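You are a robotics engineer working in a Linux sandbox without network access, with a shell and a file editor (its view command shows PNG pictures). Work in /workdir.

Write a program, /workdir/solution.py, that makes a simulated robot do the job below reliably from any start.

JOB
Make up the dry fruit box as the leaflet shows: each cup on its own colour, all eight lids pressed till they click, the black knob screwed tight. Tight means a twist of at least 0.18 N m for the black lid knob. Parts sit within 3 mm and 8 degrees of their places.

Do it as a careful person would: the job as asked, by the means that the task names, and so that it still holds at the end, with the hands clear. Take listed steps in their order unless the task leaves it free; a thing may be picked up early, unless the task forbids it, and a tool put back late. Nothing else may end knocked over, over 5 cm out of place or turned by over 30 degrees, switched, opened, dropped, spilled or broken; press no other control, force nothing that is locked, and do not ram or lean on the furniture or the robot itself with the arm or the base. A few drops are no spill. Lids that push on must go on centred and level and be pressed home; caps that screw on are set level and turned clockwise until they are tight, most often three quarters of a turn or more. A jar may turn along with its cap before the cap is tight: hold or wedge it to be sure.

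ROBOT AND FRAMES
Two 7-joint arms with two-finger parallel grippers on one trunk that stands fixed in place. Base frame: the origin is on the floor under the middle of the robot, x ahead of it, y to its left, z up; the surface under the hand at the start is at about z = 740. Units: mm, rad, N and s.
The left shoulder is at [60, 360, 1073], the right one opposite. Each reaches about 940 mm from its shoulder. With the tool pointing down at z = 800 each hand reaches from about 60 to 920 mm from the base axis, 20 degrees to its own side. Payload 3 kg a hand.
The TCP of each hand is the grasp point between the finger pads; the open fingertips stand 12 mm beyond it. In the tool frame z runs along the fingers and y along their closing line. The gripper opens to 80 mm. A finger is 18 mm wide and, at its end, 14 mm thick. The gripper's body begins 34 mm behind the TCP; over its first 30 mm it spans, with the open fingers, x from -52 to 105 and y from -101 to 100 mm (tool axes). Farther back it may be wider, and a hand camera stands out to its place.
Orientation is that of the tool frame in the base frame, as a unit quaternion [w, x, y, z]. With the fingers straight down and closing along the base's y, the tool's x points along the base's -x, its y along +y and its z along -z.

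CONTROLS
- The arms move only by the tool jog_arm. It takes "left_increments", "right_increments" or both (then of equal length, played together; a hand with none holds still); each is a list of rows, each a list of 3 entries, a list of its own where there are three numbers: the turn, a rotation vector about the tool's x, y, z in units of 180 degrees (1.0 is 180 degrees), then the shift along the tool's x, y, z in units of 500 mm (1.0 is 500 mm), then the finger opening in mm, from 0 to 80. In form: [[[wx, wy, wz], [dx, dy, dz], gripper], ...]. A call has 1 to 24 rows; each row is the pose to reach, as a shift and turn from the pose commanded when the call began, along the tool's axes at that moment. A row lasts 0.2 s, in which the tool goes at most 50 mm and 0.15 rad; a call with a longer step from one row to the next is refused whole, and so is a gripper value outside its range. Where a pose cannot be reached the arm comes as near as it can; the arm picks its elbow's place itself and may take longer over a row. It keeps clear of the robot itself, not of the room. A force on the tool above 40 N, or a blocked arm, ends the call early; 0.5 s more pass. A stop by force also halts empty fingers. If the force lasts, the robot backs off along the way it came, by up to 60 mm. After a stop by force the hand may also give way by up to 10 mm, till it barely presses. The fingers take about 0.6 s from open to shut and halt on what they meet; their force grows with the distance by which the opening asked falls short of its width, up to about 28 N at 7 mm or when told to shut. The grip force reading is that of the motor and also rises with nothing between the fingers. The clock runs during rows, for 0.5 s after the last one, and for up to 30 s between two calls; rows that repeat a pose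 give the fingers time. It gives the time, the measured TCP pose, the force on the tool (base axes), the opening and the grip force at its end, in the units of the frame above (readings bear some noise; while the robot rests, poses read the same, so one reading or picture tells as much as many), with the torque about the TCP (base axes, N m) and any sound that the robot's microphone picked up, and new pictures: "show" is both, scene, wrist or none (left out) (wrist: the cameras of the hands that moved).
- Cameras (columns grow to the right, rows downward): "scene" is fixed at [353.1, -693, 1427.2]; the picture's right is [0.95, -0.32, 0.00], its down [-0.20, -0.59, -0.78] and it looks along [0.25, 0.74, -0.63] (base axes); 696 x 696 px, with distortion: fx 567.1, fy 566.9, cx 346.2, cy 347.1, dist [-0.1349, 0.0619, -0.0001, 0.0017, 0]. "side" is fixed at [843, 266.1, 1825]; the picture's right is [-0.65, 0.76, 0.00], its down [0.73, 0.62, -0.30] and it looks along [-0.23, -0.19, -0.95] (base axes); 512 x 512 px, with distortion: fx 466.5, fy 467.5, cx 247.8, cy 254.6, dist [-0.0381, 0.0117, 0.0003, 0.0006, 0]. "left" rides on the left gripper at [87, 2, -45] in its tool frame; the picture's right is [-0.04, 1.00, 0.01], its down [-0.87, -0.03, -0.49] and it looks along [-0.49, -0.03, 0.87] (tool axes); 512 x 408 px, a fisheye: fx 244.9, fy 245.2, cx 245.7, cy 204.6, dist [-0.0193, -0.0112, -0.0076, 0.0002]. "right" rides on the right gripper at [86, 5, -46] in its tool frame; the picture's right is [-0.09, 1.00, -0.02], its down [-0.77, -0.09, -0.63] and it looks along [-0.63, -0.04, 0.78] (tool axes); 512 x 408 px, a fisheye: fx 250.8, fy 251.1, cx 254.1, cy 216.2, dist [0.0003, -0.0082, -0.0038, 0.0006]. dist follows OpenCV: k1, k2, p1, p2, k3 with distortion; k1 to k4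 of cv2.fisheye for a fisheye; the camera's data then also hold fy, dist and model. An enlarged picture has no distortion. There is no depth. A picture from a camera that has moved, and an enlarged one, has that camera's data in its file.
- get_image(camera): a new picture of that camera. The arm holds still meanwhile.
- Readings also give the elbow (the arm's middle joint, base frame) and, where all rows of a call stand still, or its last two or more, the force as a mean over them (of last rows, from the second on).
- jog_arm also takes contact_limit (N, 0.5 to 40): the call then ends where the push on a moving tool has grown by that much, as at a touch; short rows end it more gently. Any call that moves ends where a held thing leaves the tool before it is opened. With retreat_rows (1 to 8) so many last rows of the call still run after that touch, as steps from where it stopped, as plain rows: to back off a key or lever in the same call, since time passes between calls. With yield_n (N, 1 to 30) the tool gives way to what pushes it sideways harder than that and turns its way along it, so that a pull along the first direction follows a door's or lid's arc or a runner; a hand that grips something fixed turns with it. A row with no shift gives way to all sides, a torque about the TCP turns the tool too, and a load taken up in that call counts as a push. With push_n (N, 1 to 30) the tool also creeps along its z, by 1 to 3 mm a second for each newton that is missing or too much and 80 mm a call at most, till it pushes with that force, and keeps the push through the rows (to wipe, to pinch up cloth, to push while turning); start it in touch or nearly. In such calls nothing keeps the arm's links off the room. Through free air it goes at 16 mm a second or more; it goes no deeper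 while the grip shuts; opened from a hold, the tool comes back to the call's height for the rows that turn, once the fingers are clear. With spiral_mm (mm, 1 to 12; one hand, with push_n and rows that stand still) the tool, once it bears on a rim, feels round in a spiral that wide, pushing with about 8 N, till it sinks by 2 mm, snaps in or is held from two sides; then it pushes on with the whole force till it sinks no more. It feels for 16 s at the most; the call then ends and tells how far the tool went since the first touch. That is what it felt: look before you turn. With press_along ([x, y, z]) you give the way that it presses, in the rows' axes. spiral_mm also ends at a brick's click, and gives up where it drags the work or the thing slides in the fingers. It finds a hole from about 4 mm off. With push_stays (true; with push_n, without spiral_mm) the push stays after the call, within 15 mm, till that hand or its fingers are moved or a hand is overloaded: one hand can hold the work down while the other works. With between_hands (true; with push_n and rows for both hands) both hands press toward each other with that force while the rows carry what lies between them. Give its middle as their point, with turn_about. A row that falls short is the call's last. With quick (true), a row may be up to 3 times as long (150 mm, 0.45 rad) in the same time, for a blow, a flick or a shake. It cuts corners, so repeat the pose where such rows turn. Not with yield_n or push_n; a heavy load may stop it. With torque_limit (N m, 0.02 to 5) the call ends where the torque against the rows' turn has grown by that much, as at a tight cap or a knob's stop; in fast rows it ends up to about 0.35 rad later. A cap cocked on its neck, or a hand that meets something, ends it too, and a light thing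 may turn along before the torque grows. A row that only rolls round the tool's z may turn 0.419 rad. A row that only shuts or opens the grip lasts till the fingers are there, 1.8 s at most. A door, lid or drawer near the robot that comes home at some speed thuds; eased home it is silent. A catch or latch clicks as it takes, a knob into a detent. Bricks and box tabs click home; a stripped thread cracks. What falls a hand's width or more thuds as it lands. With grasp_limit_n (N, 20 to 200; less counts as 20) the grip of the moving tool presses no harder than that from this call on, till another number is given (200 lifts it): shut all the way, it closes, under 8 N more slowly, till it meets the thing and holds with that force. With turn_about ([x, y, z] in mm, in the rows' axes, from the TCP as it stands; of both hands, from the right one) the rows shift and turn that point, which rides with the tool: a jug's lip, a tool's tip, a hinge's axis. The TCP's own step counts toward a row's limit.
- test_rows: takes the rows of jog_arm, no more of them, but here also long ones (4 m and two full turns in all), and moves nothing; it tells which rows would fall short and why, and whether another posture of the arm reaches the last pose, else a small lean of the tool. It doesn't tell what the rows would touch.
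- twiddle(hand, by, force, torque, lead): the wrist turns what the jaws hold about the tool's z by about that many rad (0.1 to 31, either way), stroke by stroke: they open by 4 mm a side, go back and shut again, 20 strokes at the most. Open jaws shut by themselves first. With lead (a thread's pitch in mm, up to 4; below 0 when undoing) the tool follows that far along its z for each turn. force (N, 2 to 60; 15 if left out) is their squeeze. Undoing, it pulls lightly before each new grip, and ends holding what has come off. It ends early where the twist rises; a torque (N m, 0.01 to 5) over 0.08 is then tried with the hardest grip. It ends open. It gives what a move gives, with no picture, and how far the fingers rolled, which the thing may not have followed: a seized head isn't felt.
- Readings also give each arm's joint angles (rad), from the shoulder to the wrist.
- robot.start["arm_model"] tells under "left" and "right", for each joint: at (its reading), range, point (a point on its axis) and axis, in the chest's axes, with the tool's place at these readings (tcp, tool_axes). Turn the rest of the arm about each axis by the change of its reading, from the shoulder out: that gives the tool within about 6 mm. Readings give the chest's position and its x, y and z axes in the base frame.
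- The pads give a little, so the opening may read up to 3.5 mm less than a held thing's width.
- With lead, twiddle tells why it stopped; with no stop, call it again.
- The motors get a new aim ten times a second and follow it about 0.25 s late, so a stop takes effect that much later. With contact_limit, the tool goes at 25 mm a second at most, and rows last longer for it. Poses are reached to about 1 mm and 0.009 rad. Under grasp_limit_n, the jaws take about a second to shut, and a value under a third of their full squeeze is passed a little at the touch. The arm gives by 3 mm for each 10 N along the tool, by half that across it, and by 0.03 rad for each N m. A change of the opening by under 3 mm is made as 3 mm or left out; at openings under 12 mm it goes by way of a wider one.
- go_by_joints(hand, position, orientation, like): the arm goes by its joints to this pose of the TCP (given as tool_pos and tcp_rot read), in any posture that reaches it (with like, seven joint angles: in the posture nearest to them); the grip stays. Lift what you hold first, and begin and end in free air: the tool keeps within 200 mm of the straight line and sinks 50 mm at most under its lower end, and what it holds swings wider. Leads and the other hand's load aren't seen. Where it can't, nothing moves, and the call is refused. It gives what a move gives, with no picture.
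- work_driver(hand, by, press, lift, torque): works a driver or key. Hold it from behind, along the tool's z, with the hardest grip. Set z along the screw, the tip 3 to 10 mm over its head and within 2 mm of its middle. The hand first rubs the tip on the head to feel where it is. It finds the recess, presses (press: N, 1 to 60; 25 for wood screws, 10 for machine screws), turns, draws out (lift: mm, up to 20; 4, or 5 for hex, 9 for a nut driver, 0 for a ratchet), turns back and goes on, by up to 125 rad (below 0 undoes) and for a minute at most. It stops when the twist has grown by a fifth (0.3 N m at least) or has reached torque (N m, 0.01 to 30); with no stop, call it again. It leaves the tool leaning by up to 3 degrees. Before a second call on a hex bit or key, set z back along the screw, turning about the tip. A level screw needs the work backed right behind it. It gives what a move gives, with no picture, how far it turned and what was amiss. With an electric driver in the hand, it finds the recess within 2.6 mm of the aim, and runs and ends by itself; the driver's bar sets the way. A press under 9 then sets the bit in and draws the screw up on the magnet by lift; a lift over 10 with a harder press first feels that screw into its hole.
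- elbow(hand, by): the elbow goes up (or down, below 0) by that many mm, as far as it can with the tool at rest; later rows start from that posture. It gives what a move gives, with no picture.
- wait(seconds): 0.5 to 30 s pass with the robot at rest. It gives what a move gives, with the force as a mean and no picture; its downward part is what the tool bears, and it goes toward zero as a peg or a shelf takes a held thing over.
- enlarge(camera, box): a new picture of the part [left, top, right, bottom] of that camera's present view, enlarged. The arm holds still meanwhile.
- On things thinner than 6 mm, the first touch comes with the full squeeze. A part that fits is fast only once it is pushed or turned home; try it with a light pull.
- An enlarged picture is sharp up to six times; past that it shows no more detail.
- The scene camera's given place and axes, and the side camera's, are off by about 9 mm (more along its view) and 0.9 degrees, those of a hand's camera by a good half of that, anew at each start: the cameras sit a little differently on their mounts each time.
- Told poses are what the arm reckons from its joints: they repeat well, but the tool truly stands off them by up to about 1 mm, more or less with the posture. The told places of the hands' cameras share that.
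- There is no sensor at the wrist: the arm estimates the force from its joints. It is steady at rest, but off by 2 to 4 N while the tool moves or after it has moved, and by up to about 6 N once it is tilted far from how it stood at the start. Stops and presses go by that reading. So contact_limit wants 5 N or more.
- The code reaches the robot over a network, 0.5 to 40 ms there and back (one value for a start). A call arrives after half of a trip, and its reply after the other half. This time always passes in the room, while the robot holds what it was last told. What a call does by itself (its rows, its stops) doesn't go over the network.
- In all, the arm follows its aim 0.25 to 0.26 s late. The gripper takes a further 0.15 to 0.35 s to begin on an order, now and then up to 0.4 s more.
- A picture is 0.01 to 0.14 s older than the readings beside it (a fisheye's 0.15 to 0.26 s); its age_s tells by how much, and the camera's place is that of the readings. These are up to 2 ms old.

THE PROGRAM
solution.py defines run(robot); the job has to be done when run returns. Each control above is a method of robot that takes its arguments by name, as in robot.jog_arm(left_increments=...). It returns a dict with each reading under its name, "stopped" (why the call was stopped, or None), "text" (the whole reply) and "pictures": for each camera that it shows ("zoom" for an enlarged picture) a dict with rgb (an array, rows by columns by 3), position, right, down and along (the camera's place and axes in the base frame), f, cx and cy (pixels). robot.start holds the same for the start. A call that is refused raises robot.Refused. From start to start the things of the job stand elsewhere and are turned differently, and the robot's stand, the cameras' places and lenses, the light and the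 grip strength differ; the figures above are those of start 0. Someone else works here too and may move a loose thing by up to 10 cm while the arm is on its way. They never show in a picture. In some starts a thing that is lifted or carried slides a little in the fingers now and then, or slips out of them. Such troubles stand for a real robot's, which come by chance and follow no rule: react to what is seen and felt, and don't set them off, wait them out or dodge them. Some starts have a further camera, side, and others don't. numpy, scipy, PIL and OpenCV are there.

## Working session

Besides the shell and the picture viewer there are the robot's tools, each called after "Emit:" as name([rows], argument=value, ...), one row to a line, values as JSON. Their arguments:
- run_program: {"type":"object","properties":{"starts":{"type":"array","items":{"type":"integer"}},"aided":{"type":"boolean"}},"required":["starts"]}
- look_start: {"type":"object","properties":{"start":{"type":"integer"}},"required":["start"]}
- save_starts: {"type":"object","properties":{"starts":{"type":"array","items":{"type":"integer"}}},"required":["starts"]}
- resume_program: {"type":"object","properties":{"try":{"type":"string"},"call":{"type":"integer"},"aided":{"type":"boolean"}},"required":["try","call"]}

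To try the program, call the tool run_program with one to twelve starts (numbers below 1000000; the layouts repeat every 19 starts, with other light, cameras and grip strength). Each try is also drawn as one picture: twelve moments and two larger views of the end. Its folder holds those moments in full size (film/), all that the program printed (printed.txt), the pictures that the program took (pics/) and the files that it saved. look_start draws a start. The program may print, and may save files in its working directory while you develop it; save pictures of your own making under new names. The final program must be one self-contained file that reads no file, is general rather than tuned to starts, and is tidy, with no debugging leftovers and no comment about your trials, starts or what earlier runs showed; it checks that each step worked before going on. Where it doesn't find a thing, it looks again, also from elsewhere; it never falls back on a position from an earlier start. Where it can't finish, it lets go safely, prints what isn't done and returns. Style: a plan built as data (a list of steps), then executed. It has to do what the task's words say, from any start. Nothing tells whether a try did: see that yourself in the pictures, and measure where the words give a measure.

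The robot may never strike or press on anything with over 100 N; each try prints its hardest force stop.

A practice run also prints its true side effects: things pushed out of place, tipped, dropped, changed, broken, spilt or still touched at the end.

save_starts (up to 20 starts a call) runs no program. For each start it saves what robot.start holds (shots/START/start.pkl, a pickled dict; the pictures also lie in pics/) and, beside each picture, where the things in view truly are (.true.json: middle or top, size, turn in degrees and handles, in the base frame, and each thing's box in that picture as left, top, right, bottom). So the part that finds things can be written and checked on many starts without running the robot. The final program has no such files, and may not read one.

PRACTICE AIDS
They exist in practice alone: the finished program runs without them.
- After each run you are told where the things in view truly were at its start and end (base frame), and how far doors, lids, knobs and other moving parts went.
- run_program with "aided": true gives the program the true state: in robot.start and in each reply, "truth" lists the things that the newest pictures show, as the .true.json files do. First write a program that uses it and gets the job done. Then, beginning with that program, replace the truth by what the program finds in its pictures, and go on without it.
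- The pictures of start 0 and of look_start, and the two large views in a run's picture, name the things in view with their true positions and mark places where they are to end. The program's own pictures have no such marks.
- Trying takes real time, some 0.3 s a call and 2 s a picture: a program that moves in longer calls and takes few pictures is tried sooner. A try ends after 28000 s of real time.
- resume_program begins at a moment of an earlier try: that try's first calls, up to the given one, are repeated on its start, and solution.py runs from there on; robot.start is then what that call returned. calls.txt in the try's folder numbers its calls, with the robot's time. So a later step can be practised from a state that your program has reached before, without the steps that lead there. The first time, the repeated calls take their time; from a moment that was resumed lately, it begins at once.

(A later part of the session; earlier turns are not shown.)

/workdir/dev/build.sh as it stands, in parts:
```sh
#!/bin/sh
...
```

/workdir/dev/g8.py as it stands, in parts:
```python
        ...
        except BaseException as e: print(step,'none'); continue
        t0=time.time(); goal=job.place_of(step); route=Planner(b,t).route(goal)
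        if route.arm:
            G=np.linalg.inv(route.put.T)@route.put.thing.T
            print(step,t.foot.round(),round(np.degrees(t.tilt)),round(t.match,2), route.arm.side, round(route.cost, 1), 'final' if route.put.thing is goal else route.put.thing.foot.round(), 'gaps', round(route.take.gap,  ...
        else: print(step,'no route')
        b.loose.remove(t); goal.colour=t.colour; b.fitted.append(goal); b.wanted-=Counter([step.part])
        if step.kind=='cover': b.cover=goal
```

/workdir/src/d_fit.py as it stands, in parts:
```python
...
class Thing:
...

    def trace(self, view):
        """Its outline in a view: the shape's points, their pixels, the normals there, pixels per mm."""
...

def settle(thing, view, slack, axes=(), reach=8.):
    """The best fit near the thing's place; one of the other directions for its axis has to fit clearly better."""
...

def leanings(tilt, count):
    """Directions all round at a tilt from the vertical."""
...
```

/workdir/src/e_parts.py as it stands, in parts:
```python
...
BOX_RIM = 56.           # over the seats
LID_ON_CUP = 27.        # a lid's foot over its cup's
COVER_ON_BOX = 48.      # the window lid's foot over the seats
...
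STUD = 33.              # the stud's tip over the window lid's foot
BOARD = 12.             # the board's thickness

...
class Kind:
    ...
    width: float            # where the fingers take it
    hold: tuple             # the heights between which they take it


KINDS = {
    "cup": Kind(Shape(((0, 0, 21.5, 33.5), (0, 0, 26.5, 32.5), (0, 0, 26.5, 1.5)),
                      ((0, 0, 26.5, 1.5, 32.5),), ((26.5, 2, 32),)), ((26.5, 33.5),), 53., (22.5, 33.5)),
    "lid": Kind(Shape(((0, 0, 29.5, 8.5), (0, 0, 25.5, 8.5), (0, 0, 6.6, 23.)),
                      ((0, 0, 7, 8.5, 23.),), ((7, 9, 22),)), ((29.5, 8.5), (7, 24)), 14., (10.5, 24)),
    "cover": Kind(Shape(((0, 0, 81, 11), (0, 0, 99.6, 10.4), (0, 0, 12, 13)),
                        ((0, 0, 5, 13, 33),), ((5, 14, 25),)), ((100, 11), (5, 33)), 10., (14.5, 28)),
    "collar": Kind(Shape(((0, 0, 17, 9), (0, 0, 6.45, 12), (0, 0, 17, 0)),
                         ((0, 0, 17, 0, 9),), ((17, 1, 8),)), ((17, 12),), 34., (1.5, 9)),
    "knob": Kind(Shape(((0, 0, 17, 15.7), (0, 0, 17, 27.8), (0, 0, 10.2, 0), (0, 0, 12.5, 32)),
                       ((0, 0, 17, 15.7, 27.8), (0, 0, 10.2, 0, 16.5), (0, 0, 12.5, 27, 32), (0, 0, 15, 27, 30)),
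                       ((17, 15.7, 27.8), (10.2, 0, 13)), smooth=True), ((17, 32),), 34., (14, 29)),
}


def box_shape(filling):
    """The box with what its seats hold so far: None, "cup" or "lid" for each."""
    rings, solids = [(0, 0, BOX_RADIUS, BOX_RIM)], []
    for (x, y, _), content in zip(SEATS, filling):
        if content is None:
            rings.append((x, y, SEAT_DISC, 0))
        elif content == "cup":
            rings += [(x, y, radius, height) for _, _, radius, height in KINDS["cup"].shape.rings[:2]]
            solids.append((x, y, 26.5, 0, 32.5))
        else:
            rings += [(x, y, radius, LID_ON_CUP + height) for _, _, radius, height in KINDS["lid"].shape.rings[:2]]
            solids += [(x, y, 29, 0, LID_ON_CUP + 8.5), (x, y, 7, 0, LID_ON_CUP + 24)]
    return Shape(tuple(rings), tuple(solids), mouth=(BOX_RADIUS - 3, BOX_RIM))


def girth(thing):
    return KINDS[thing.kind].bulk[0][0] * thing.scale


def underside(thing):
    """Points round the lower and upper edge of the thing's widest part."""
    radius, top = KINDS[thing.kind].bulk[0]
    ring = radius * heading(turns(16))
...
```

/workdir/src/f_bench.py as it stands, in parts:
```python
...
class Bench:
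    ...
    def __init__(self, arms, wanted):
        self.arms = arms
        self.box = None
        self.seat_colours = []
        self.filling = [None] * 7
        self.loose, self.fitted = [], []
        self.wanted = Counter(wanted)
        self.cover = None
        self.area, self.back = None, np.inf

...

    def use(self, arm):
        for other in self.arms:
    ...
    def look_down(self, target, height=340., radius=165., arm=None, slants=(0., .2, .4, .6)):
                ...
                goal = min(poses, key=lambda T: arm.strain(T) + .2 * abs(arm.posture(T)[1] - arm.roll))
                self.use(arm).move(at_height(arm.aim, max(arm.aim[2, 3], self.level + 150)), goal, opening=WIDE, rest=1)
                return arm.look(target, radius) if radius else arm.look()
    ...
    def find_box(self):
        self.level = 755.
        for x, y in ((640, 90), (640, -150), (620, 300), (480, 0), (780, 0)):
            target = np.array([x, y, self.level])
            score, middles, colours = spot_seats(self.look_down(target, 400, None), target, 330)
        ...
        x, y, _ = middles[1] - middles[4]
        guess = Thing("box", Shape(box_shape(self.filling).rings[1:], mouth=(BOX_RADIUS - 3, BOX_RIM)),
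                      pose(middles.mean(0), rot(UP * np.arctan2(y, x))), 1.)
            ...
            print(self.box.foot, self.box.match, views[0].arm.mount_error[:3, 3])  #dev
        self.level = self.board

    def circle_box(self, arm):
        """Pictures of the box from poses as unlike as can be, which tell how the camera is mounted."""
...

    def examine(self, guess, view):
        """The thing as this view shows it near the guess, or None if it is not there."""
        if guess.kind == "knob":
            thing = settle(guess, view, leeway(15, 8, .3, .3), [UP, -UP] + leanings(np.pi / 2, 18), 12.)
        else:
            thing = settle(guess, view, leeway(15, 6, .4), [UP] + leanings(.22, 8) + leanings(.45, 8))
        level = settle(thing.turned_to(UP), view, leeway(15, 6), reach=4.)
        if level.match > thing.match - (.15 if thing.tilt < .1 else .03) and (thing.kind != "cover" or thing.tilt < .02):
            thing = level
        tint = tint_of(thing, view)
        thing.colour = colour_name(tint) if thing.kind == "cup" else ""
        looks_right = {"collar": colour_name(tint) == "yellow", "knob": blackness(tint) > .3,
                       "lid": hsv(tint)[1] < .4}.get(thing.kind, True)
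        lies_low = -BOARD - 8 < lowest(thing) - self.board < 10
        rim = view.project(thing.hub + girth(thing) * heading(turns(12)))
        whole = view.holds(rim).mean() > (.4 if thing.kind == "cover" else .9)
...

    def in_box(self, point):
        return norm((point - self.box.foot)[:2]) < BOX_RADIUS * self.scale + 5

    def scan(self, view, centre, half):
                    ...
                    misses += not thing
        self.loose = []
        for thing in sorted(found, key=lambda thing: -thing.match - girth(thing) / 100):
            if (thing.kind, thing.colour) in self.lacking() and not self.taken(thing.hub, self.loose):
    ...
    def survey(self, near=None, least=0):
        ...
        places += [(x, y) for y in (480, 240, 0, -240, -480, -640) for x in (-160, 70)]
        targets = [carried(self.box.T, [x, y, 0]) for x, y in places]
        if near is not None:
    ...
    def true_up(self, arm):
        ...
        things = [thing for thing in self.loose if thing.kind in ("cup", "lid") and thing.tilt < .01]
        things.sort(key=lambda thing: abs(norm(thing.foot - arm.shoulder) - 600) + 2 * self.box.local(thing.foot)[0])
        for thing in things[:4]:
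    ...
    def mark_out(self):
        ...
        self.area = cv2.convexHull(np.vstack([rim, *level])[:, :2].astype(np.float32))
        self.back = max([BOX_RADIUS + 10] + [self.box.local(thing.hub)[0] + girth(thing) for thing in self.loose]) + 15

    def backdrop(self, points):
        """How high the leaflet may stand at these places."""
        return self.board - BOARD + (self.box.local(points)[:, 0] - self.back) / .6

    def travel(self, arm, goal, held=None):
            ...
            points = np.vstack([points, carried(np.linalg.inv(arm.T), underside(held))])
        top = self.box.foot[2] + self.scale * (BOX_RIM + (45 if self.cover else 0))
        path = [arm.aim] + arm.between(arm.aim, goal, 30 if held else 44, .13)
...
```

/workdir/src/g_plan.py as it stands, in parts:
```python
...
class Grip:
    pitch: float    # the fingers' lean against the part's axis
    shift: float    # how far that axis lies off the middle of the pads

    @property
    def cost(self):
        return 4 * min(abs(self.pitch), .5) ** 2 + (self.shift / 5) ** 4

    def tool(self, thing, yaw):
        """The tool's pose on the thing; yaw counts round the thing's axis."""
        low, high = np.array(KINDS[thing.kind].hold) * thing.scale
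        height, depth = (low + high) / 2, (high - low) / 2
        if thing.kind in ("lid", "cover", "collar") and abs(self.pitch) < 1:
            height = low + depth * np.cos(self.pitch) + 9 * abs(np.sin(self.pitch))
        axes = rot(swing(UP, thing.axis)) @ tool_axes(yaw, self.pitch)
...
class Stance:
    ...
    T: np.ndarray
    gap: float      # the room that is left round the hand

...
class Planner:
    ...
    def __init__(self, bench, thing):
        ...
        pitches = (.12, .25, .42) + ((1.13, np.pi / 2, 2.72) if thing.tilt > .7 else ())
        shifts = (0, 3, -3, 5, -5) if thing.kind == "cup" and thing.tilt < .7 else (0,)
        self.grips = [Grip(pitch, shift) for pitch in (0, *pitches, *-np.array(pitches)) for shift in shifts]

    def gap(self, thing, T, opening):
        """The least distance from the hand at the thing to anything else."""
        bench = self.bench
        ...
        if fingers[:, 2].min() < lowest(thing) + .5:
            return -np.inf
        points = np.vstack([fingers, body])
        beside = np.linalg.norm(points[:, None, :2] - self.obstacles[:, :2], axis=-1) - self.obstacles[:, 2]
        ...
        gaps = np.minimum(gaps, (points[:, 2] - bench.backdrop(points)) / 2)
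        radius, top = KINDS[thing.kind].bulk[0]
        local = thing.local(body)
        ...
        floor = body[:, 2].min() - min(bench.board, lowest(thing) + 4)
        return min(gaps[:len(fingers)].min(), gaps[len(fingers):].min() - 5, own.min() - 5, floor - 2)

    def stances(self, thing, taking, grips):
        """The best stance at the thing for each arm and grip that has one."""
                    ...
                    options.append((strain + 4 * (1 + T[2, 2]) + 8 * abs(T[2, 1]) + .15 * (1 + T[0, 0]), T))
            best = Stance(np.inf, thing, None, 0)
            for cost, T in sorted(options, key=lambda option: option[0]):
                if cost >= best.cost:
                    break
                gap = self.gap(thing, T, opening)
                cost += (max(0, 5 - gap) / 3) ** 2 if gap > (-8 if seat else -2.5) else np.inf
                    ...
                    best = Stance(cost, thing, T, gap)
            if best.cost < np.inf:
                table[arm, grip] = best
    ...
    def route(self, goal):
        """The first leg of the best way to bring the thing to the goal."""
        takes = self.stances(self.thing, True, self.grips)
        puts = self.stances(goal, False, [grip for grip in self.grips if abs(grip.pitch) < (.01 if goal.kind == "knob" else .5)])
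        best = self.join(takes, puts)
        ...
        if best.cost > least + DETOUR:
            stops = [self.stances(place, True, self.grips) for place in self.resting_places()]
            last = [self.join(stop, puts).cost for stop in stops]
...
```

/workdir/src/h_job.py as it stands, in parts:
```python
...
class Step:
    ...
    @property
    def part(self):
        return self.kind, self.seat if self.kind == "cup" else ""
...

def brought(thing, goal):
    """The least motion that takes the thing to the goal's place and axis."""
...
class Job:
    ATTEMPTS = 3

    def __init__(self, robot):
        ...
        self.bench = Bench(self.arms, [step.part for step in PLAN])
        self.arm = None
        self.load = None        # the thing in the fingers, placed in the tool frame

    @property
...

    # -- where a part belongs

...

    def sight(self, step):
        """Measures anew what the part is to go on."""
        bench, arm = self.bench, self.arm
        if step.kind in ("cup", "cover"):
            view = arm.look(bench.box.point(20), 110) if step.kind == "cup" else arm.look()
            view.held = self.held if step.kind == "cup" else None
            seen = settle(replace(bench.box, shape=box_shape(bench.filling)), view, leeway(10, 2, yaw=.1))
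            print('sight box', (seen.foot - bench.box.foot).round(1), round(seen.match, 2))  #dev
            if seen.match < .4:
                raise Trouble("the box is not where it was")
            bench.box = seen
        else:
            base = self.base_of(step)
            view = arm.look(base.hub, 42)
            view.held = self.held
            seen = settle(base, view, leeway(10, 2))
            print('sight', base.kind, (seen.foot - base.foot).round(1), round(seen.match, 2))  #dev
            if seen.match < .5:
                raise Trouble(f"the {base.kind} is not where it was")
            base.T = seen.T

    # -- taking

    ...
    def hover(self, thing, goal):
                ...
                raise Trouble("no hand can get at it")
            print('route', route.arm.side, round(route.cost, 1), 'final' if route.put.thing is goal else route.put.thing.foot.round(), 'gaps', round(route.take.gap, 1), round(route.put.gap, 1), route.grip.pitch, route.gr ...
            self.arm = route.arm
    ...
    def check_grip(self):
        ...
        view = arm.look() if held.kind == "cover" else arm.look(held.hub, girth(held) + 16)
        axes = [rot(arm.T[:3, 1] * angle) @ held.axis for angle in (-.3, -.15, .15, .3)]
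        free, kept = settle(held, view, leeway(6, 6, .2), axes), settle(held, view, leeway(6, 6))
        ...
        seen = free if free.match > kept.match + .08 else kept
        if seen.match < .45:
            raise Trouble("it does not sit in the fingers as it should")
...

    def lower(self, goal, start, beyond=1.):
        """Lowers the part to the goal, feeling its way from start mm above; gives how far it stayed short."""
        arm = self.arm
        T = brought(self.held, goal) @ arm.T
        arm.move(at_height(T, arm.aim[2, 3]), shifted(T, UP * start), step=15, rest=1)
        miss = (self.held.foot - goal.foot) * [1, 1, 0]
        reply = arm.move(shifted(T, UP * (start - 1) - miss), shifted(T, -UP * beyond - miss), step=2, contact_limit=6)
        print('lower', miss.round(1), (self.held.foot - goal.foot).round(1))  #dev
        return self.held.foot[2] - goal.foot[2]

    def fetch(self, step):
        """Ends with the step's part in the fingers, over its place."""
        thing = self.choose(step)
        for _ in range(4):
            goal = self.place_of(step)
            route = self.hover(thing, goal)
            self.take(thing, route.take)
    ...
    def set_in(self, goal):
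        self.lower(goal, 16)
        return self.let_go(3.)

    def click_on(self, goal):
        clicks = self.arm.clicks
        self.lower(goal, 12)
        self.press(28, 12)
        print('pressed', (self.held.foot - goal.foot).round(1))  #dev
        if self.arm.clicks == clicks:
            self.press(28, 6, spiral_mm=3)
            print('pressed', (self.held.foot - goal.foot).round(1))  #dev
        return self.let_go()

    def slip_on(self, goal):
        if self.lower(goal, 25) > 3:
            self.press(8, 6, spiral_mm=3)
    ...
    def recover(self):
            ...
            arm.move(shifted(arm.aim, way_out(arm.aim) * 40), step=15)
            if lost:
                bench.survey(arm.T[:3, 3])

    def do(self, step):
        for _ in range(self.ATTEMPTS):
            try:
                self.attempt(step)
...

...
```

View /workdir/dev/a.png

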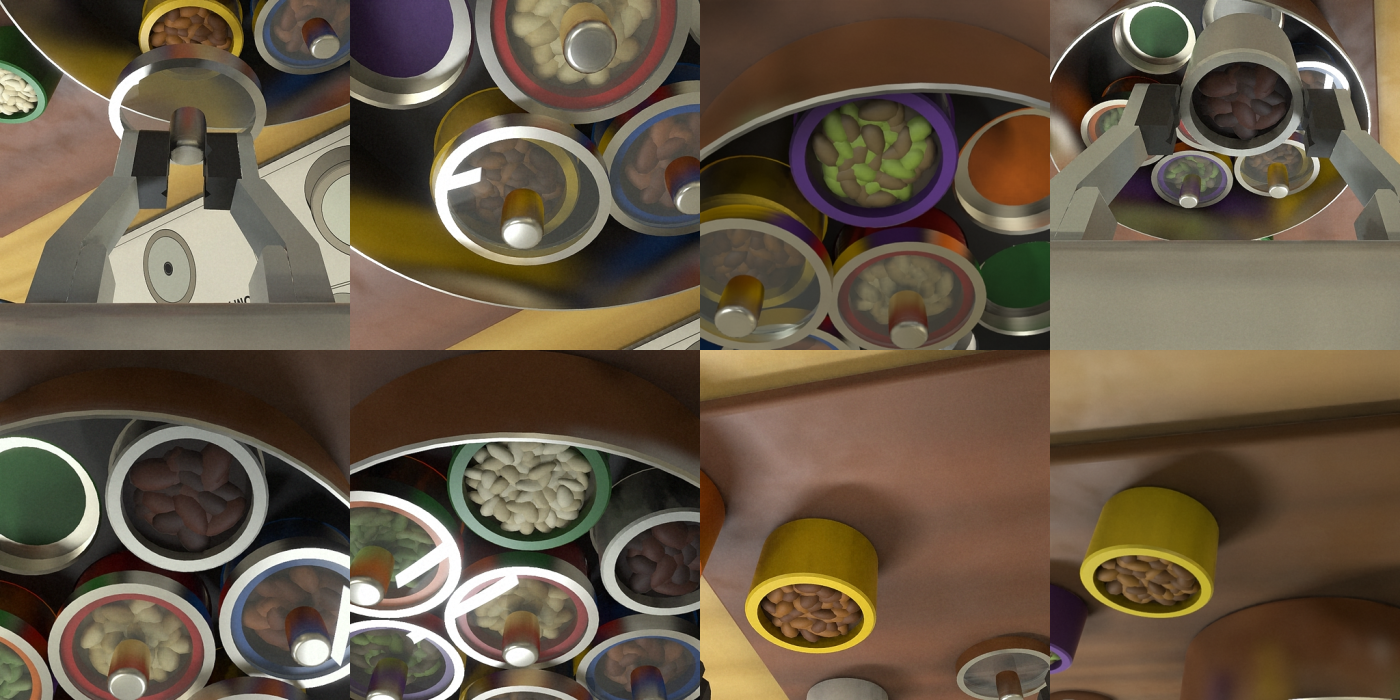

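```bash
cd /workdir/dev && python3 - <<'EOF'
from ed import *
# --- fitting: alternatives are whole guesses
span('d_fit.py','def settle(','def leanings','''def settle(thing, view, slack, others=(), reach=8.):
    """The best fit near the thing's place; one of the other guesses has to fit clearly better."""
    thorough = thing.shape.smooth
    others = sorted((slide(guess, view, reach) for guess in others), key=lambda guess: -guess.match)
    guesses = [slide(thing, view, reach)] + others[:None if thorough else 5]
    reaches = (5, 4, 3) * thorough + (2.5, 1.8, 1.2, 1.)
    fits = [fit(slide(guess, view, min(reach, 3.)), [view], slack, reaches) for guess in guesses]
    return max(fits, key=lambda found: found.match + .04 * (found is fits[0]) - .15 * (found.tilt > 2))


''')
sub('d_fit.py','''    def trace(self, view):''','''    def moved(self, by):
        return replace(self, T=shifted(self.T, by))

    def along_sight(self, view, rises):
        """The thing as it would lie higher or lower on the same line of sight."""
        ray = view.T[:3, 3] - self.hub
        return [self.moved(ray * rise / ray[2]) for rise in rises]

    def trace(self, view):''')
span('f_bench.py','    def examine(','        tint = tint_of','''    def examine(self, guess, view):
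        """The thing as this view shows it near the guess, or None if it is not there."""
        if guess.kind == "knob":
            axes, slack, reach = [UP, -UP] + leanings(np.pi / 2, 18), leeway(15, 8, .3, .3), 12.
        else:
            axes, slack, reach = [UP] + leanings(.22, 8) + leanings(.45, 8), leeway(15, 6, .4), 8.
        others = [guess.turned_to(axis) for axis in axes] + guess.along_sight(view, (-8, -4, 4, 8))
        thing = settle(guess, view, slack, others, reach)
        level = settle(thing.turned_to(UP), view, leeway(15, 6), reach=5.)
        if level.match > thing.match - (.15 if thing.tilt * girth(thing) < 3 else .03):
            thing = level
''')
sub('f_bench.py','''        lies_low = -BOARD - 8 < lowest(thing) - self.board < 10
''','''        lies_low = -BOARD - 8 < lowest(thing) - self.board < (90 if self.in_box(thing.hub, girth(thing)) else 10)
''')
sub('f_bench.py','''    def in_box(self, point):
        return norm((point - self.box.foot)[:2]) < BOX_RADIUS * self.scale + 5''','''    def in_box(self, point, margin=5.):
        return norm((point - self.box.foot)[:2]) < BOX_RADIUS * self.scale + margin''')
sub('f_bench.py','''        self.loose, self.fitted = [], []
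''','''        self.loose = []
''')
sub('f_bench.py','''        self.cover = None
''','')
sub('f_bench.py','''        self.filling = [None] * 7
''','''        self.done = []          # (kind, seat) of the parts that are in their places
''')
sub('f_bench.py','(45 if self.cover else 0)','(28 if self.covered else 0)')
sub('f_bench.py','box_shape(self.filling).rings[1:]','box_shape([None] * 7).rings[1:]')
sub('f_bench.py','''    def use(self, arm):''','''    def place_of(self, kind, seat):
        """A part as it sits when it is in its place."""
        foot = SEATS[self.seat_colours.index(seat) if seat else 0] + UP * KINDS[kind].level
        return replace(self.part(kind, pose(carried(self.box.T, foot * self.scale))), colour=seat if kind == "cup" else "")

    @property
    def fitted(self):
        return [self.place_of(*part) for part in self.done]

    @property
    def covered(self):
        return ("cover", "") in self.done

    def use(self, arm):''')
sub('f_bench.py','''    def circle_box(self, arm):''','''    def track_box(self, view, others=()):
        """Measures the box anew, with what it holds by now; tells whether it was seen."""
        filling = [next((kind for kind in ("lid", "cup") if (kind, seat) in self.done), None) for seat in self.seat_colours]
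        box = replace(self.box, shape=box_shape(filling, self.covered))
        others = [replace(box, T=T) for T in (*others, *(box.T @ pose(0, rot(UP * yaw)) for yaw in (-.1, -.05, .05, .1)))]
        seen = settle(box, view, leeway(10, 1.5, yaw=.1), others)
        print('track box', (seen.foot - box.foot).round(1), round(np.degrees(bearing(seen.T[:, 0]) - bearing(box.T[:, 0])), 1), round(seen.match, 2))  #dev
        if seen.match > .5 and abs(seen.foot[2] - BOX_FLOOR - self.board) < 5:
            self.box = seen
        return self.box is seen

    def refind_box(self):
        """Looks for the box from above, where it is no longer seen at its place."""
        for offset in ([0, 0, 0], [-60, 90, 0], [-60, -90, 0]):
            view = self.look_down(self.box.point(BOX_RIM) + offset, 340, 200)
            rgb, points, seen = view.plan(self.box.point(BOX_RIM), 260, 2.)
            score = ring_score(rgb, seen, [(81 if self.covered else BOX_RADIUS) * self.scale / 2])
            peaks = score == cv2.dilate(score, np.ones((11, 11)))
            middles = points[peaks][np.argsort(-score[peaks])[:4]] - UP * BOX_RIM * self.scale
            yaws = np.linspace(-.5, .5, 15)
            if self.track_box(view, [pose(foot, self.box.T[:3, :3] @ rot(UP * yaw)) for foot in middles for yaw in yaws]):
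                return
        raise Trouble("the box is not to be seen")

    def circle_box(self, arm):''')
span('f_bench.py','''    @property
    def board(self):''','    def part(','')
sub('f_bench.py','''        self.box = None
''','''        self.box = None
        self.board = 755.       # the height of the board that the parts lie on; a guess till the box is measured
        self.frame = None       # the box's first pose, which tells how the board lies
''')
sub('f_bench.py','''        self.level = 755.
''','')
sub('f_bench.py','self.level + 150','self.board + 150')
sub('f_bench.py','np.array([x, y, self.level])','np.array([x, y, self.board])')
sub('f_bench.py','''        self.level = self.board
''','''        self.board, self.frame = z - BOX_FLOOR * scale, self.box.T
''')
sub('f_bench.py','carried(self.box.T, [x, y, 0]) for','carried(self.frame, [x, y, 0]) for')
sub('f_bench.py','2 * self.box.local(thing.foot)[0])','2 * self.depth(thing.foot))')
sub('f_bench.py','self.box.local(thing.hub)[0] + girth','self.depth(thing.hub) + girth')
sub('f_bench.py','(self.box.local(points)[:, 0] - self.back)','(self.depth(points) - self.back)')
sub('f_bench.py','''    def backdrop(self''','''    def depth(self, points):
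        """How far behind the box's first place the points lie."""
        return (points - self.frame[:3, 3]) @ self.frame[:3, 0]

    def backdrop(self''')
# --- parts
span('e_parts.py','LID_ON_CUP = 27.','BOARD = 12.','''LID_ON_CUP = 27.1       # a lid's foot over its cup's
COVER_ON_BOX = 48.5     # the window lid's foot over the seats
WASHER = 12.6           # the collar's place over the window lid's foot
STUD = 33.              # the stud's tip over the window lid's foot
''')
span('e_parts.py','    hold: tuple','def girth','''    hold: tuple             # the heights between which they take it
    level: float            # its foot over the seats when it is set in its place


KINDS = {
    "cup": Kind(Shape(rings=((0, 0, 21.5, 33.5), (0, 0, 26.5, 32.5), (0, 0, 26.5, 1.5)),
                      solids=((0, 0, 26.5, 1.5, 32.5),), flanks=((26.5, 2, 32),)),
                bulk=((26.5, 33.5),), width=53., hold=(22.5, 33.5), level=0.),
    "lid": Kind(Shape(rings=((0, 0, 29.5, 8.5), (0, 0, 25.5, 8.5), (0, 0, 6.6, 23)),
                      solids=((0, 0, 7, 8.5, 23),), flanks=((7, 9, 22),)),
                bulk=((29.5, 8.5), (7, 24)), width=14., hold=(10, 24), level=LID_ON_CUP),
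    "cover": Kind(Shape(rings=((0, 0, 81, 11), (0, 0, 99.6, 10.4), (0, 0, 12, WASHER)),
                        solids=((0, 0, 5, WASHER, STUD),), flanks=((5, 14, 25),)),
                  bulk=((100, 11), (5, STUD)), width=10., hold=(14.2, 28), level=COVER_ON_BOX),
    "collar": Kind(Shape(rings=((0, 0, 17, 9), (0, 0, 6.45, 12), (0, 0, 17, 0)),
                         solids=((0, 0, 17, 0, 9),), flanks=((17, 1, 8),)),
                   bulk=((17, 12),), width=34., hold=(1.5, 9), level=COVER_ON_BOX + WASHER),
    "knob": Kind(Shape(rings=((0, 0, 17, 15.7), (0, 0, 17, 27.8), (0, 0, 10.2, 0), (0, 0, 12.5, 32)),
                       solids=((0, 0, 17, 15.7, 27.8), (0, 0, 10.2, 0, 16.5), (0, 0, 12.5, 27, 32), (0, 0, 15, 27, 30)),
                       flanks=((17, 15.7, 27.8), (10.2, 0, 13)), smooth=True),
                 bulk=((17, 32),), width=34., hold=(12, 29), level=COVER_ON_BOX + STUD - 2),
}


def box_shape(filling, covered=False):
    """The box with what its seats hold so far: None, "cup" or "lid" for each."""
    def rings_of(kind, x=0, y=0):
        return [(x, y, radius, KINDS[kind].level + height) for _, _, radius, height in KINDS[kind].shape.rings[:2]]

    if covered:
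        return Shape(tuple(rings_of("cover")))
    rings, solids = [(0, 0, BOX_RADIUS, BOX_RIM)], []
    for (x, y, _), content in zip(SEATS, filling):
        if content:
            rings += rings_of(content, x, y)
            solids += [(x, y, radius - .5, 0, KINDS[content].level + top - 1) for radius, top in KINDS[content].bulk]
        else:
            rings.append((x, y, SEAT_DISC, 0))
    return Shape(tuple(rings), tuple(solids), mouth=(BOX_RADIUS - 3, BOX_RIM))


''')
# --- planning: deeper grips for cups
span('g_plan.py','    shift: float ','        if thing.kind in ("lid"','''    shift: float    # how far that axis lies off the middle of the pads
    deeper: float   # how much further down than usual the fingers reach

    @property
    def cost(self):
        return 4 * min(abs(self.pitch), .5) ** 2 + (self.shift / 5) ** 4 - .2 * self.deeper

    def tool(self, thing, yaw):
        """The tool's pose on the thing; yaw counts round the thing's axis."""
        low, high = np.array(KINDS[thing.kind].hold) * thing.scale - [self.deeper, 0]
        height, depth = (low + high) / 2, (high - low) / 2
''')
span('g_plan.py','        shifts = (0, 3','    def gap(','''        shifts, depths = ((0, 2.5, -2.5, 4.5, -4.5), (0, 3, 6)) if thing.kind == "cup" and thing.tilt < .7 else ((0,), (0,))
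        self.grips = [Grip(*values) for values in itertools.product((0, *pitches, *-np.array(pitches)), shifts, depths)]

''')
span('g_plan.py','    def stances(','            best = Stance(np.inf','''    def stances(self, thing, grips):
        """The best stance at the thing for each arm and grip that has one."""
        seat = thing.kind == "cup" and self.bench.in_box(thing.hub)
        first = bearing(thing.axis if thing.tilt > .01 else thing.foot - self.bench.box.foot)
        yaws = first + np.concatenate([turns(24)] + [turns(2) + off for off in (-.17, -.1, -.05, .05, .1, .17) if seat])
        opening = KINDS[thing.kind].width * thing.scale + (3 if seat else 8)

        @lru_cache(maxsize=None)
        def options(arm, pitch):
            """The yaws that the arm can take, the easiest first."""
            found = []
            for yaw in yaws if norm(thing.hub - arm.shoulder) < 1000 else ():
                T = Grip(pitch, 0, 0).tool(thing, yaw)
                if T[2, 2] < -.35 and abs(T[2, 1]) < .2:
                    strain = max(arm.strain(T), arm.strain(shifted(T, UP * HOVER)))
                    found.append((strain + 4 * (1 + T[2, 2]) + 8 * abs(T[2, 1]) + .15 * (1 + T[0, 0]), yaw))
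            return sorted(found)

        table = {}
        for arm, grip in itertools.product(self.bench.arms, grips):
''')
sub('g_plan.py','''            for cost, T in sorted(options, key=lambda option: option[0]):
                if cost >= best.cost:
                    break
''','''            for cost, yaw in options(arm, grip.pitch):
                if cost >= best.cost:
                    break
                T = grip.tool(thing, yaw)
''')
sub('g_plan.py','self.thing, True, self.grips','self.thing, self.grips')
sub('g_plan.py','goal, False, [','goal, [')
sub('g_plan.py','place, True, self.grips','place, self.grips')
# --- job
span('h_job.py','    # -- where a part belongs','    # -- taking','''    def sight(self, step):
        """Measures anew what the part is to go on, from the hand that holds the part; gives its place."""
        bench, arm = self.bench, self.arm
        view = arm.look() if step.kind == "cover" or bench.covered else arm.look(bench.box.point(20), 110)
        view.held = self.held if step.kind != "cover" else None
        if not bench.track_box(view):
            self.box_lost = True
            raise Trouble("the box is not where it was")
        if step.kind in BASES:
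            base = bench.place_of(BASES[step.kind], step.seat)
            view = arm.look(base.hub, 42 if step.kind == "lid" else 28)
            view.held = self.held
            seen = settle(base, view, leeway(10, 1.5), reach=4.)
            print('sight', base.kind, (seen.foot - base.foot).round(1), round(seen.match, 2))  #dev
            if seen.match > .55:
                bench.box = bench.box.moved(seen.foot - base.foot)
        return bench.place_of(step.kind, step.seat)

''')
sub('h_job.py','''def brought(''','''BASES = {"lid": "cup", "collar": "cover", "knob": "collar"}


def brought(''')
sub('h_job.py','''            goal = self.place_of(step)
            route''','''            goal = self.bench.place_of(step.kind, step.seat)
            route''')
sub('h_job.py',"route.grip.shift, 'x', route.take.T[:2, 0].round(2), route.put.T[:2, 0].round(2))","route.grip.shift, route.grip.deeper)")
span('h_job.py','        axes = [rot(arm.T[:3, 1]','        if seen.match < .45','''        slid = [held.moved(-UP * drop) for drop in range(2, 15, 2)]
        kept = settle(held, view, leeway(3, 6), slid, reach=2.)
        axes = [rot(arm.T[:3, 1] * angle) @ held.axis for angle in (-.3, -.15, .15, .3)]
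        free = settle(kept, view, leeway(3, 6, .2), map(kept.turned_to, axes), reach=4.)
        print('in hand', (kept.foot - held.foot).round(1), round(kept.match, 2), np.degrees(swing(held.axis, free.axis) @ arm.T[:3, :3]).round(1), round(free.match, 2), 'foot', carried(np.linalg.inv(arm.T), kept.foot).round(1))  #dev
        seen = free if free.match > kept.match + .08 and norm(free.axis - kept.axis) * girth(held) > .9 else kept
''')
span('h_job.py','    def lower(','    def fetch(','''    def lower(self, goal, start, beyond=1.):
        """Lowers the part to the goal, slowly from start mm above it; gives how far it stayed short."""
        arm, bench = self.arm, self.bench
        T = brought(self.held, goal) @ arm.T
        entry = max(start + 4, bench.box.point(BOX_RIM)[2] + 5 - goal.foot[2] if bench.in_box(goal.hub) else 0)
        arm.move(at_height(T, max(arm.aim[2, 3], T[2, 3] + entry)), shifted(T, UP * entry), step=15, rest=1)
        for height, step, limit in ((start, 5, 8), (-beyond, 2, 6), (-beyond, 1.5, 9)):
            if self.holding and self.held.foot[2] - goal.foot[2] > height + 2.5:
                T = shifted(arm.aim, goal.foot - self.held.foot)
                arm.move(at_height(T, arm.aim[2, 3] - .5), shifted(T, UP * height), step=step, contact_limit=limit)
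                print('lower', (self.held.foot - goal.foot).round(1))  #dev
        if not self.holding:
            raise Trouble("it left the fingers")
        return self.held.foot[2] - goal.foot[2]

''')
span('h_job.py','    def click_on(','    def slip_on','''    def click_on(self, goal):
        clicks = self.arm.clicks
        if self.lower(goal, 12) < 11:
            for options in ({}, {"spiral_mm": 3}):
                if self.arm.clicks == clicks:
                    self.press(28, 12, **options)
                    print('pressed', (self.held.foot - goal.foot).round(1))  #dev
        if self.arm.clicks == clicks:
            raise Trouble("it did not click")
        return self.let_go()

''')
sub('h_job.py','''        self.lower(goal, 16)
''','''        if self.lower(goal, 16) > 17:
            raise Trouble("something is in its way")
''')
sub('h_job.py','''            if lost:
                bench.survey(arm.T[:3, 3])
''','''            if lost:
                bench.survey(arm.T[:3, 3])
        if self.box_lost:
            bench.refind_box()
            self.box_lost = False
''')
sub('h_job.py','''        self.arm = None
''','''        self.arm = None
        self.box_lost = False
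''')
span('h_job.py','''        self.sight(step)
''','def run(','''        goal = self.sight(step)
        left = getattr(self, step.finish)(goal)
        view = self.arm.look() if step.kind == "cover" else self.arm.look(left.hub, girth(left) + 20)
        seen = settle(goal, view, leeway(6, .5))
        print('PLACED', step, (seen.foot - goal.foot).round(1), round(seen.match, 2))  #dev
        bench.done.append((step.kind, step.seat))
        bench.wanted -= Counter([step.part])


''')
sub('h_job.py','ATTEMPTS = 3','ATTEMPTS = 5')
EOF
./build.sh; sed -i 's/job.place_of(step)/b.place_of(step.kind,step.seat)/; s/goal.colour=t.colour; b.fitted.append(goal)/b.done.append((step.kind,step.seat))/; /b.cover=goal/d; s/round(time.time()-t0,1))/route.grip.deeper,round(time.time()-t0,1))/' g8.py; python3 g8.py | grep -E "^[a-z]* cup|Error|line"
```

```text
1413 solution.py
red cup [717. 301. 764.] 0 0.91 left -0.6 final gaps 6.3 4.6 pitch 0.0 x 0.0 3 1.2
blue cup [569. 126. 760.] 0 0.97 left -0.3 final gaps 25.9 4.0 pitch -0.12 x 2.3 3 0.8
yellow cup [ 706. -198.  760.] 0 0.93 right 2.2 [600. 104. 761.] gaps 13.5 18.3 pitch 0.0 x 0.0 6 2.2
purple cup [ 742. -107.  758.] 14 1.0 right 3.4 [588. 128. 761.] gaps 26.1 26.1 pitch -0.0 x -0.0 6 2.8
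orange cup [ 844. -235.  758.] 0 0.97 right 2.5 [588. 128. 761.] gaps 23.0 23.0 pitch -0.12 x -0.4 6 2.8
white cup [ 735. -278.  749.] 0 0.91 right 3.3 [588. 128. 761.] gaps 26.1 26.1 pitch -0.0 x -0.0 6 2.2
green cup [622. 403. 763.] 0 0.91 left 4.8 final gaps 17.7 -1.9 pitch 0.0 x -4.5 6 1.2
red cup [ 718. -178.  745.] 0 0.95 right -0.1 final gaps 25.3 2.8 pitch 0.0 x 0.0 3 2.4
blue cup [372. 468. 744.] 0 0.95 left 0.7 final gaps 25.3 2.8 pitch -0.0 x -0.0 3 2.1
yellow cup [ 510. -280.  742.] 9 1.0 right 1.0 final gaps 25.4 2.9 pitch 0.12 x -0.0 0 2.3
purple cup [ 442. -146.  745.] 0 0.92 right 1.0 final gaps 25.6 2.3 pitch 0.12 x -2.5 0 2.3
orange cup [ 584. -145.  743.] 0 0.92 left 0.6 final gaps 25.4 2.9 pitch 0.12 x -0.0 0 2.7
white cup [ 655. -135.  745.] 0 0.9 right 1.1 final gaps 25.6 2.3 pitch -0.12 x 2.5 0 2.1
green cup [417.  43. 744.] 0 0.85 left 3.9 final gaps 12.5 -0.4 pitch 0.0 x -4.5 0 2.4
```

```bash
cd /workdir/dev && python3 - <<'EOF'
from ed import *
sub('g_plan.py','    deeper: float   # how much further down than usual the fingers reach','    short: float    # by how much the fingers stop short of a full hold')
sub('g_plan.py','- .2 * self.deeper','+ .2 * self.short')
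sub('g_plan.py','- [self.deeper, 0]','+ [self.short, 0]')
sub('e_parts.py','hold=(22.5, 33.5)','hold=(16.5, 33.5)')
sub('h_job.py','grip.deeper','grip.short')
sub('g_plan.py','''    def gap(self, thing, T, opening):
        """The least distance from the hand at the thing to anything else."""''','''    def gaps(self, thing, T, opening):
        """The room left between the fingers and other things, between them and the box's wall, and round the hand's body."""''')
span('g_plan.py','''            return -np.inf
''','''        radius, top = KINDS''','''            return np.full(3, -np.inf)
        points = np.vstack([fingers, body])
        beside = np.linalg.norm(points[:, None, :2] - self.obstacles[:, :2], axis=-1) - self.obstacles[:, 2]
        things = np.maximum(beside, 3 * (points[:, 2:] - self.obstacles[:, 3])).min(1)
        things = np.minimum(things, (points[:, 2] - bench.backdrop(points)) / 2)
        local = bench.box.local(points)
        outside = (np.hypot(local[:, 0], local[:, 1]) - BOX_RADIUS) * (-1 if bench.in_box(thing.hub) else 1)
        wall = np.maximum(outside - 1.2, local[:, 2] - BOX_RIM)
''')
span('g_plan.py','        return min(gaps[:len','    def stances','''        count = len(fingers)
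        room = min(things[count:].min(), wall[count:].min(), own.min(), floor + 2) - 3
        return np.array([things[:count].min(), wall[:count].min(), room])

''')
span('g_plan.py','                gap = self.gap(','            if best.cost < np.inf','''                gaps = self.gaps(thing, T, opening)
                cost += np.sum((np.maximum(5 - gaps, 0) / 3) ** 2) - .5 * grip.short * (gaps[0] < 1) + 3 * (seat and gaps[0] < 1)
                if cost < best.cost and np.all(gaps > [-8 if seat else -2.5, -2, 0]):
                    best = Stance(cost, thing, T, gaps[:2].min())
''')
sub('g_plan.py','''                cost += np.sum((np.maximum(5 - gaps, 0) / 3) ** 2) - .5 * grip.short * (gaps[0] < 1) + 3 * (seat and gaps[0] < 1)
''','''                cost += np.sum((np.maximum(5 - gaps, 0) / 3) ** 2) * (1 - grip.short / 20)
''')
sub('g_plan.py','the room that is left round the hand','the room that is left round the fingers')
EOF
./build.sh; sed -i 's/grip.deeper/grip.short/' g8.py; python3 g8.py | grep -E "^(green|white|red) cup|Error|line"
```

```text
1415 solution.py
red cup [717. 301. 764.] 0 0.91 left 0.2 final gaps 13.1 38.2 pitch 0.0 x 0.0 0 1.2
white cup [ 735. -278.  749.] 0 0.91 right 5.9 [588. 128. 761.] gaps 123.7 67.3 pitch -0.0 x -0.0 0 2.2
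green cup [622. 403. 763.] 0 0.91 left 5.8 final gaps 19.0 -1.7 pitch 0.12 x -4.5 6 1.2
red cup [ 718. -178.  745.] 0 0.95 right 0.6 final gaps 28.2 40.8 pitch 0.0 x 0.0 3 2.4
white cup [ 655. -135.  745.] 0 0.9 right 2.4 final gaps 41.9 1.6 pitch -0.12 x -0.0 6 2.2
green cup [417.  43. 744.] 0 0.85 left 4.8 final gaps 36.3 -1.0 pitch 0.12 x -4.5 6 2.5
```

Emit:
run_program(starts=[4,20,3], aided=true)

```text
start 4: the program ran to its end; ended at 763 s after 386 calls; force stops 0; side effects: none; picture: runs/010_start4/film.png
truly, at the start (base frame, mm): red cashew cup middle [548.0, -335.0, 766.0], turned 160.0 degrees; blue almond cup middle [726.0, 205.0, 766.0], turned 25.0 degrees; yellow raisin cup middle [464.0, 68.0, 766.0], turned 103.0 degrees; purple pistachio cup middle [528.0, -70.0, 766.0], turned 148.0 degrees; orange cardamom cup middle [568.0, -282.0, 766.0], turned 145.0 degrees; green melon seed cup middle [554.0, 274.0, 766.0], turned -150.0 degrees; white date cup middle [496.0, -190.0, 766.0], turned 114.0 degrees; brass knob collar middle [432.0, -129.0, 755.0], turned 79.0 degrees; small clear cup lid middle [679.0, -146.0, 761.0], turned 165.0 degrees; small clear cup lid middle [656.0, 200.0, 761.0], turned 124.0 degrees; small clear cup lid middle [519.0, 470.0, 761.0], turned -88.0 degrees; small clear cup lid middle [556.0, 365.0, 761.0], turned -115.0 degrees; small clear cup lid middle [571.0, -167.0, 761.0], turned 19.0 degrees; small clear cup lid middle [713.0, -311.0, 761.0], turned -153.0 degrees; small clear cup lid middle [543.0, 148.0, 761.0], turned -2.0 degrees; large window lid middle [698.0, 349.0, 765.0], turned 95.0 degrees
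truly, at the end (base frame, mm): red cashew cup middle [649.0, 63.0, 769.0], turned 126.0 degrees; blue almond cup middle [705.0, 52.0, 769.0], turned 102.0 degrees; yellow raisin cup middle [667.0, 9.0, 769.0], turned 40.0 degrees; purple pistachio cup middle [611.0, 19.0, 769.0], turned 164.0 degrees; orange cardamom cup middle [592.0, 74.0, 769.0], turned 124.0 degrees; green melon seed cup middle [630.0, 117.0, 769.0], turned 141.0 degrees; white date cup middle [687.0, 106.0, 769.0], turned -2.0 degrees; brass knob collar middle [649.0, 63.0, 816.0], turned 80.0 degrees; small clear cup lid middle [667.0, 9.0, 791.0], turned 131.0 degrees; small clear cup lid middle [705.0, 52.0, 791.0], turned -170.0 degrees; small clear cup lid middle [630.0, 117.0, 791.0], turned -132.0 degrees; small clear cup lid middle [592.0, 74.0, 791.0], turned -146.0 degrees; small clear cup lid middle [611.0, 19.0, 791.0], turned 42.0 degrees; small clear cup lid middle [687.0, 106.0, 791.0], turned -129.0 degrees; small clear cup lid middle [649.0, 63.0, 791.0], turned 18.0 degrees; large window lid middle [649.0, 63.0, 814.0], turned 86.0 degrees

start 20: the program ran to its end; ended at 724 s after 377 calls; force stops 0; side effects: none; picture: runs/010_start20/film.png
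truly, at the start (base frame, mm): red cashew cup middle [469.0, 113.0, 759.0], turned -170.0 degrees; blue almond cup middle [691.0, -151.0, 759.0], turned -157.0 degrees; yellow raisin cup middle [481.0, -170.0, 759.0], turned 166.0 degrees; purple pistachio cup middle [549.0, -11.0, 759.0], turned 139.0 degrees; orange cardamom cup middle [475.0, -258.0, 759.0], turned 103.0 degrees; green melon seed cup middle [643.0, -29.0, 759.0], turned 103.0 degrees; white date cup middle [641.0, -228.0, 759.0], turned 167.0 degrees; brass knob collar middle [481.0, -30.0, 748.0], turned 97.0 degrees; small clear cup lid middle [735.0, 282.0, 754.0], turned 131.0 degrees; small clear cup lid middle [650.0, 275.0, 754.0], turned -78.0 degrees; small clear cup lid middle [518.0, 463.0, 754.0], turned 27.0 degrees; small clear cup lid middle [505.0, 368.0, 754.0], turned 167.0 degrees; small clear cup lid middle [544.0, 281.0, 754.0], turned -8.0 degrees; small clear cup lid middle [515.0, 202.0, 754.0], turned -5.0 degrees; small clear cup lid middle [624.0, -131.0, 754.0], turned 19.0 degrees; large window lid middle [667.0, 440.0, 758.0], turned -17.0 degrees
truly, at the end (base frame, mm): red cashew cup middle [656.0, 120.0, 762.0], turned -174.0 degrees; blue almond cup middle [714.0, 120.0, 762.0], turned -117.0 degrees; yellow raisin cup middle [685.0, 70.0, 762.0], turned 121.0 degrees; purple pistachio cup middle [627.0, 70.0, 762.0], turned 160.0 degrees; orange cardamom cup middle [598.0, 120.0, 762.0], turned 88.0 degrees; green melon seed cup middle [627.0, 170.0, 762.0], turned 41.0 degrees; white date cup middle [685.0, 170.0, 762.0], turned -98.0 degrees; brass knob collar middle [656.0, 120.0, 810.0], turned 104.0 degrees; small clear cup lid middle [685.0,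 70.0, 784.0], turned 83.0 degrees; small clear cup lid middle [656.0, 120.0, 784.0], turned -19.0 degrees; small clear cup lid middle [627.0, 170.0, 784.0], turned -9.0 degrees; small clear cup lid middle [685.0, 170.0, 784.0], turned -162.0 degrees; small clear cup lid middle [627.0, 70.0, 784.0], turned 16.0 degrees; small clear cup lid middle [714.0, 120.0, 784.0], turned -7.0 degrees; small clear cup lid middle [598.0, 120.0, 784.0], turned 26.0 degrees; large window lid middle [656.0, 120.0, 807.0], turned -14.0 degrees

start 3: the program ran to its end; ended at 889 s after 441 calls; force stops 0; side effects: none; picture: runs/010_start3/film.png
truly, at the start (base frame, mm): red cashew cup middle [717.0, -178.0, 762.0], turned 136.0 degrees; blue almond cup middle [372.0, 467.0, 762.0], turned -99.0 degrees; yellow raisin cup middle [511.0, -274.0, 762.0], turned 118.0 degrees; purple pistachio cup middle [440.0, -146.0, 762.0], turned 69.0 degrees; orange cardamom cup middle [582.0, -145.0, 762.0], turned 152.0 degrees; green melon seed cup middle [417.0, 43.0, 762.0], turned -49.0 degrees; white date cup middle [653.0, -136.0, 762.0], turned -91.0 degrees; brass knob collar middle [434.0, -314.0, 746.0], turned 88.0 degrees; small clear cup lid middle [602.0, 278.0, 757.0], turned -1.0 degrees; small clear cup lid middle [530.0, 271.0, 757.0], turned -121.0 degrees; small clear cup lid middle [601.0, -236.0, 757.0], turned -46.0 degrees; small clear cup lid middle [394.0, 339.0, 757.0], turned 37.0 degrees; small clear cup lid middle [443.0, 270.0, 757.0], turned 109.0 degrees; small clear cup lid middle [426.0, 198.0, 757.0], turned -10.0 degrees; small clear cup lid middle [620.0, -26.0, 757.0], turned -34.0 degrees; large window lid middle [546.0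, 423.0, 761.0], turned 157.0 degrees
truly, at the end (base frame, mm): red cashew cup middle [575.0, 119.0, 766.0], turned 143.0 degrees; blue almond cup middle [638.0, 126.0, 766.0], turned -95.0 degrees; yellow raisin cup middle [612.0, 69.0, 766.0], turned 76.0 degrees; purple pistachio cup middle [548.0, 62.0, 766.0], turned 113.0 degrees; orange cardamom cup middle [511.0, 112.0, 766.0], turned 147.0 degrees; green melon seed cup middle [537.0, 171.0, 766.0], turned -95.0 degrees; white date cup middle [601.0, 178.0, 766.0], turned -19.0 degrees; brass knob collar middle [575.0, 120.0, 818.0], turned 173.0 degrees; small clear cup lid middle [612.0, 69.0, 790.0], turned 60.0 degrees; small clear cup lid middle [638.0, 126.0, 790.0], turned -55.0 degrees; small clear cup lid middle [537.0, 171.0, 790.0], turned -57.0 degrees; small clear cup lid middle [601.0, 178.0, 790.0], turned 34.0 degrees; small clear cup lid middle [511.0, 112.0, 790.0], turned 122.0 degrees; small clear cup lid middle [548.0, 62.0, 790.0], turned 25.0 degrees; small clear cup lid middle [575.0, 119.0, 790.0], turned -130.0 degrees; large window lid middle [574.0, 120.0, 815.0], turned 151.0 degrees
```

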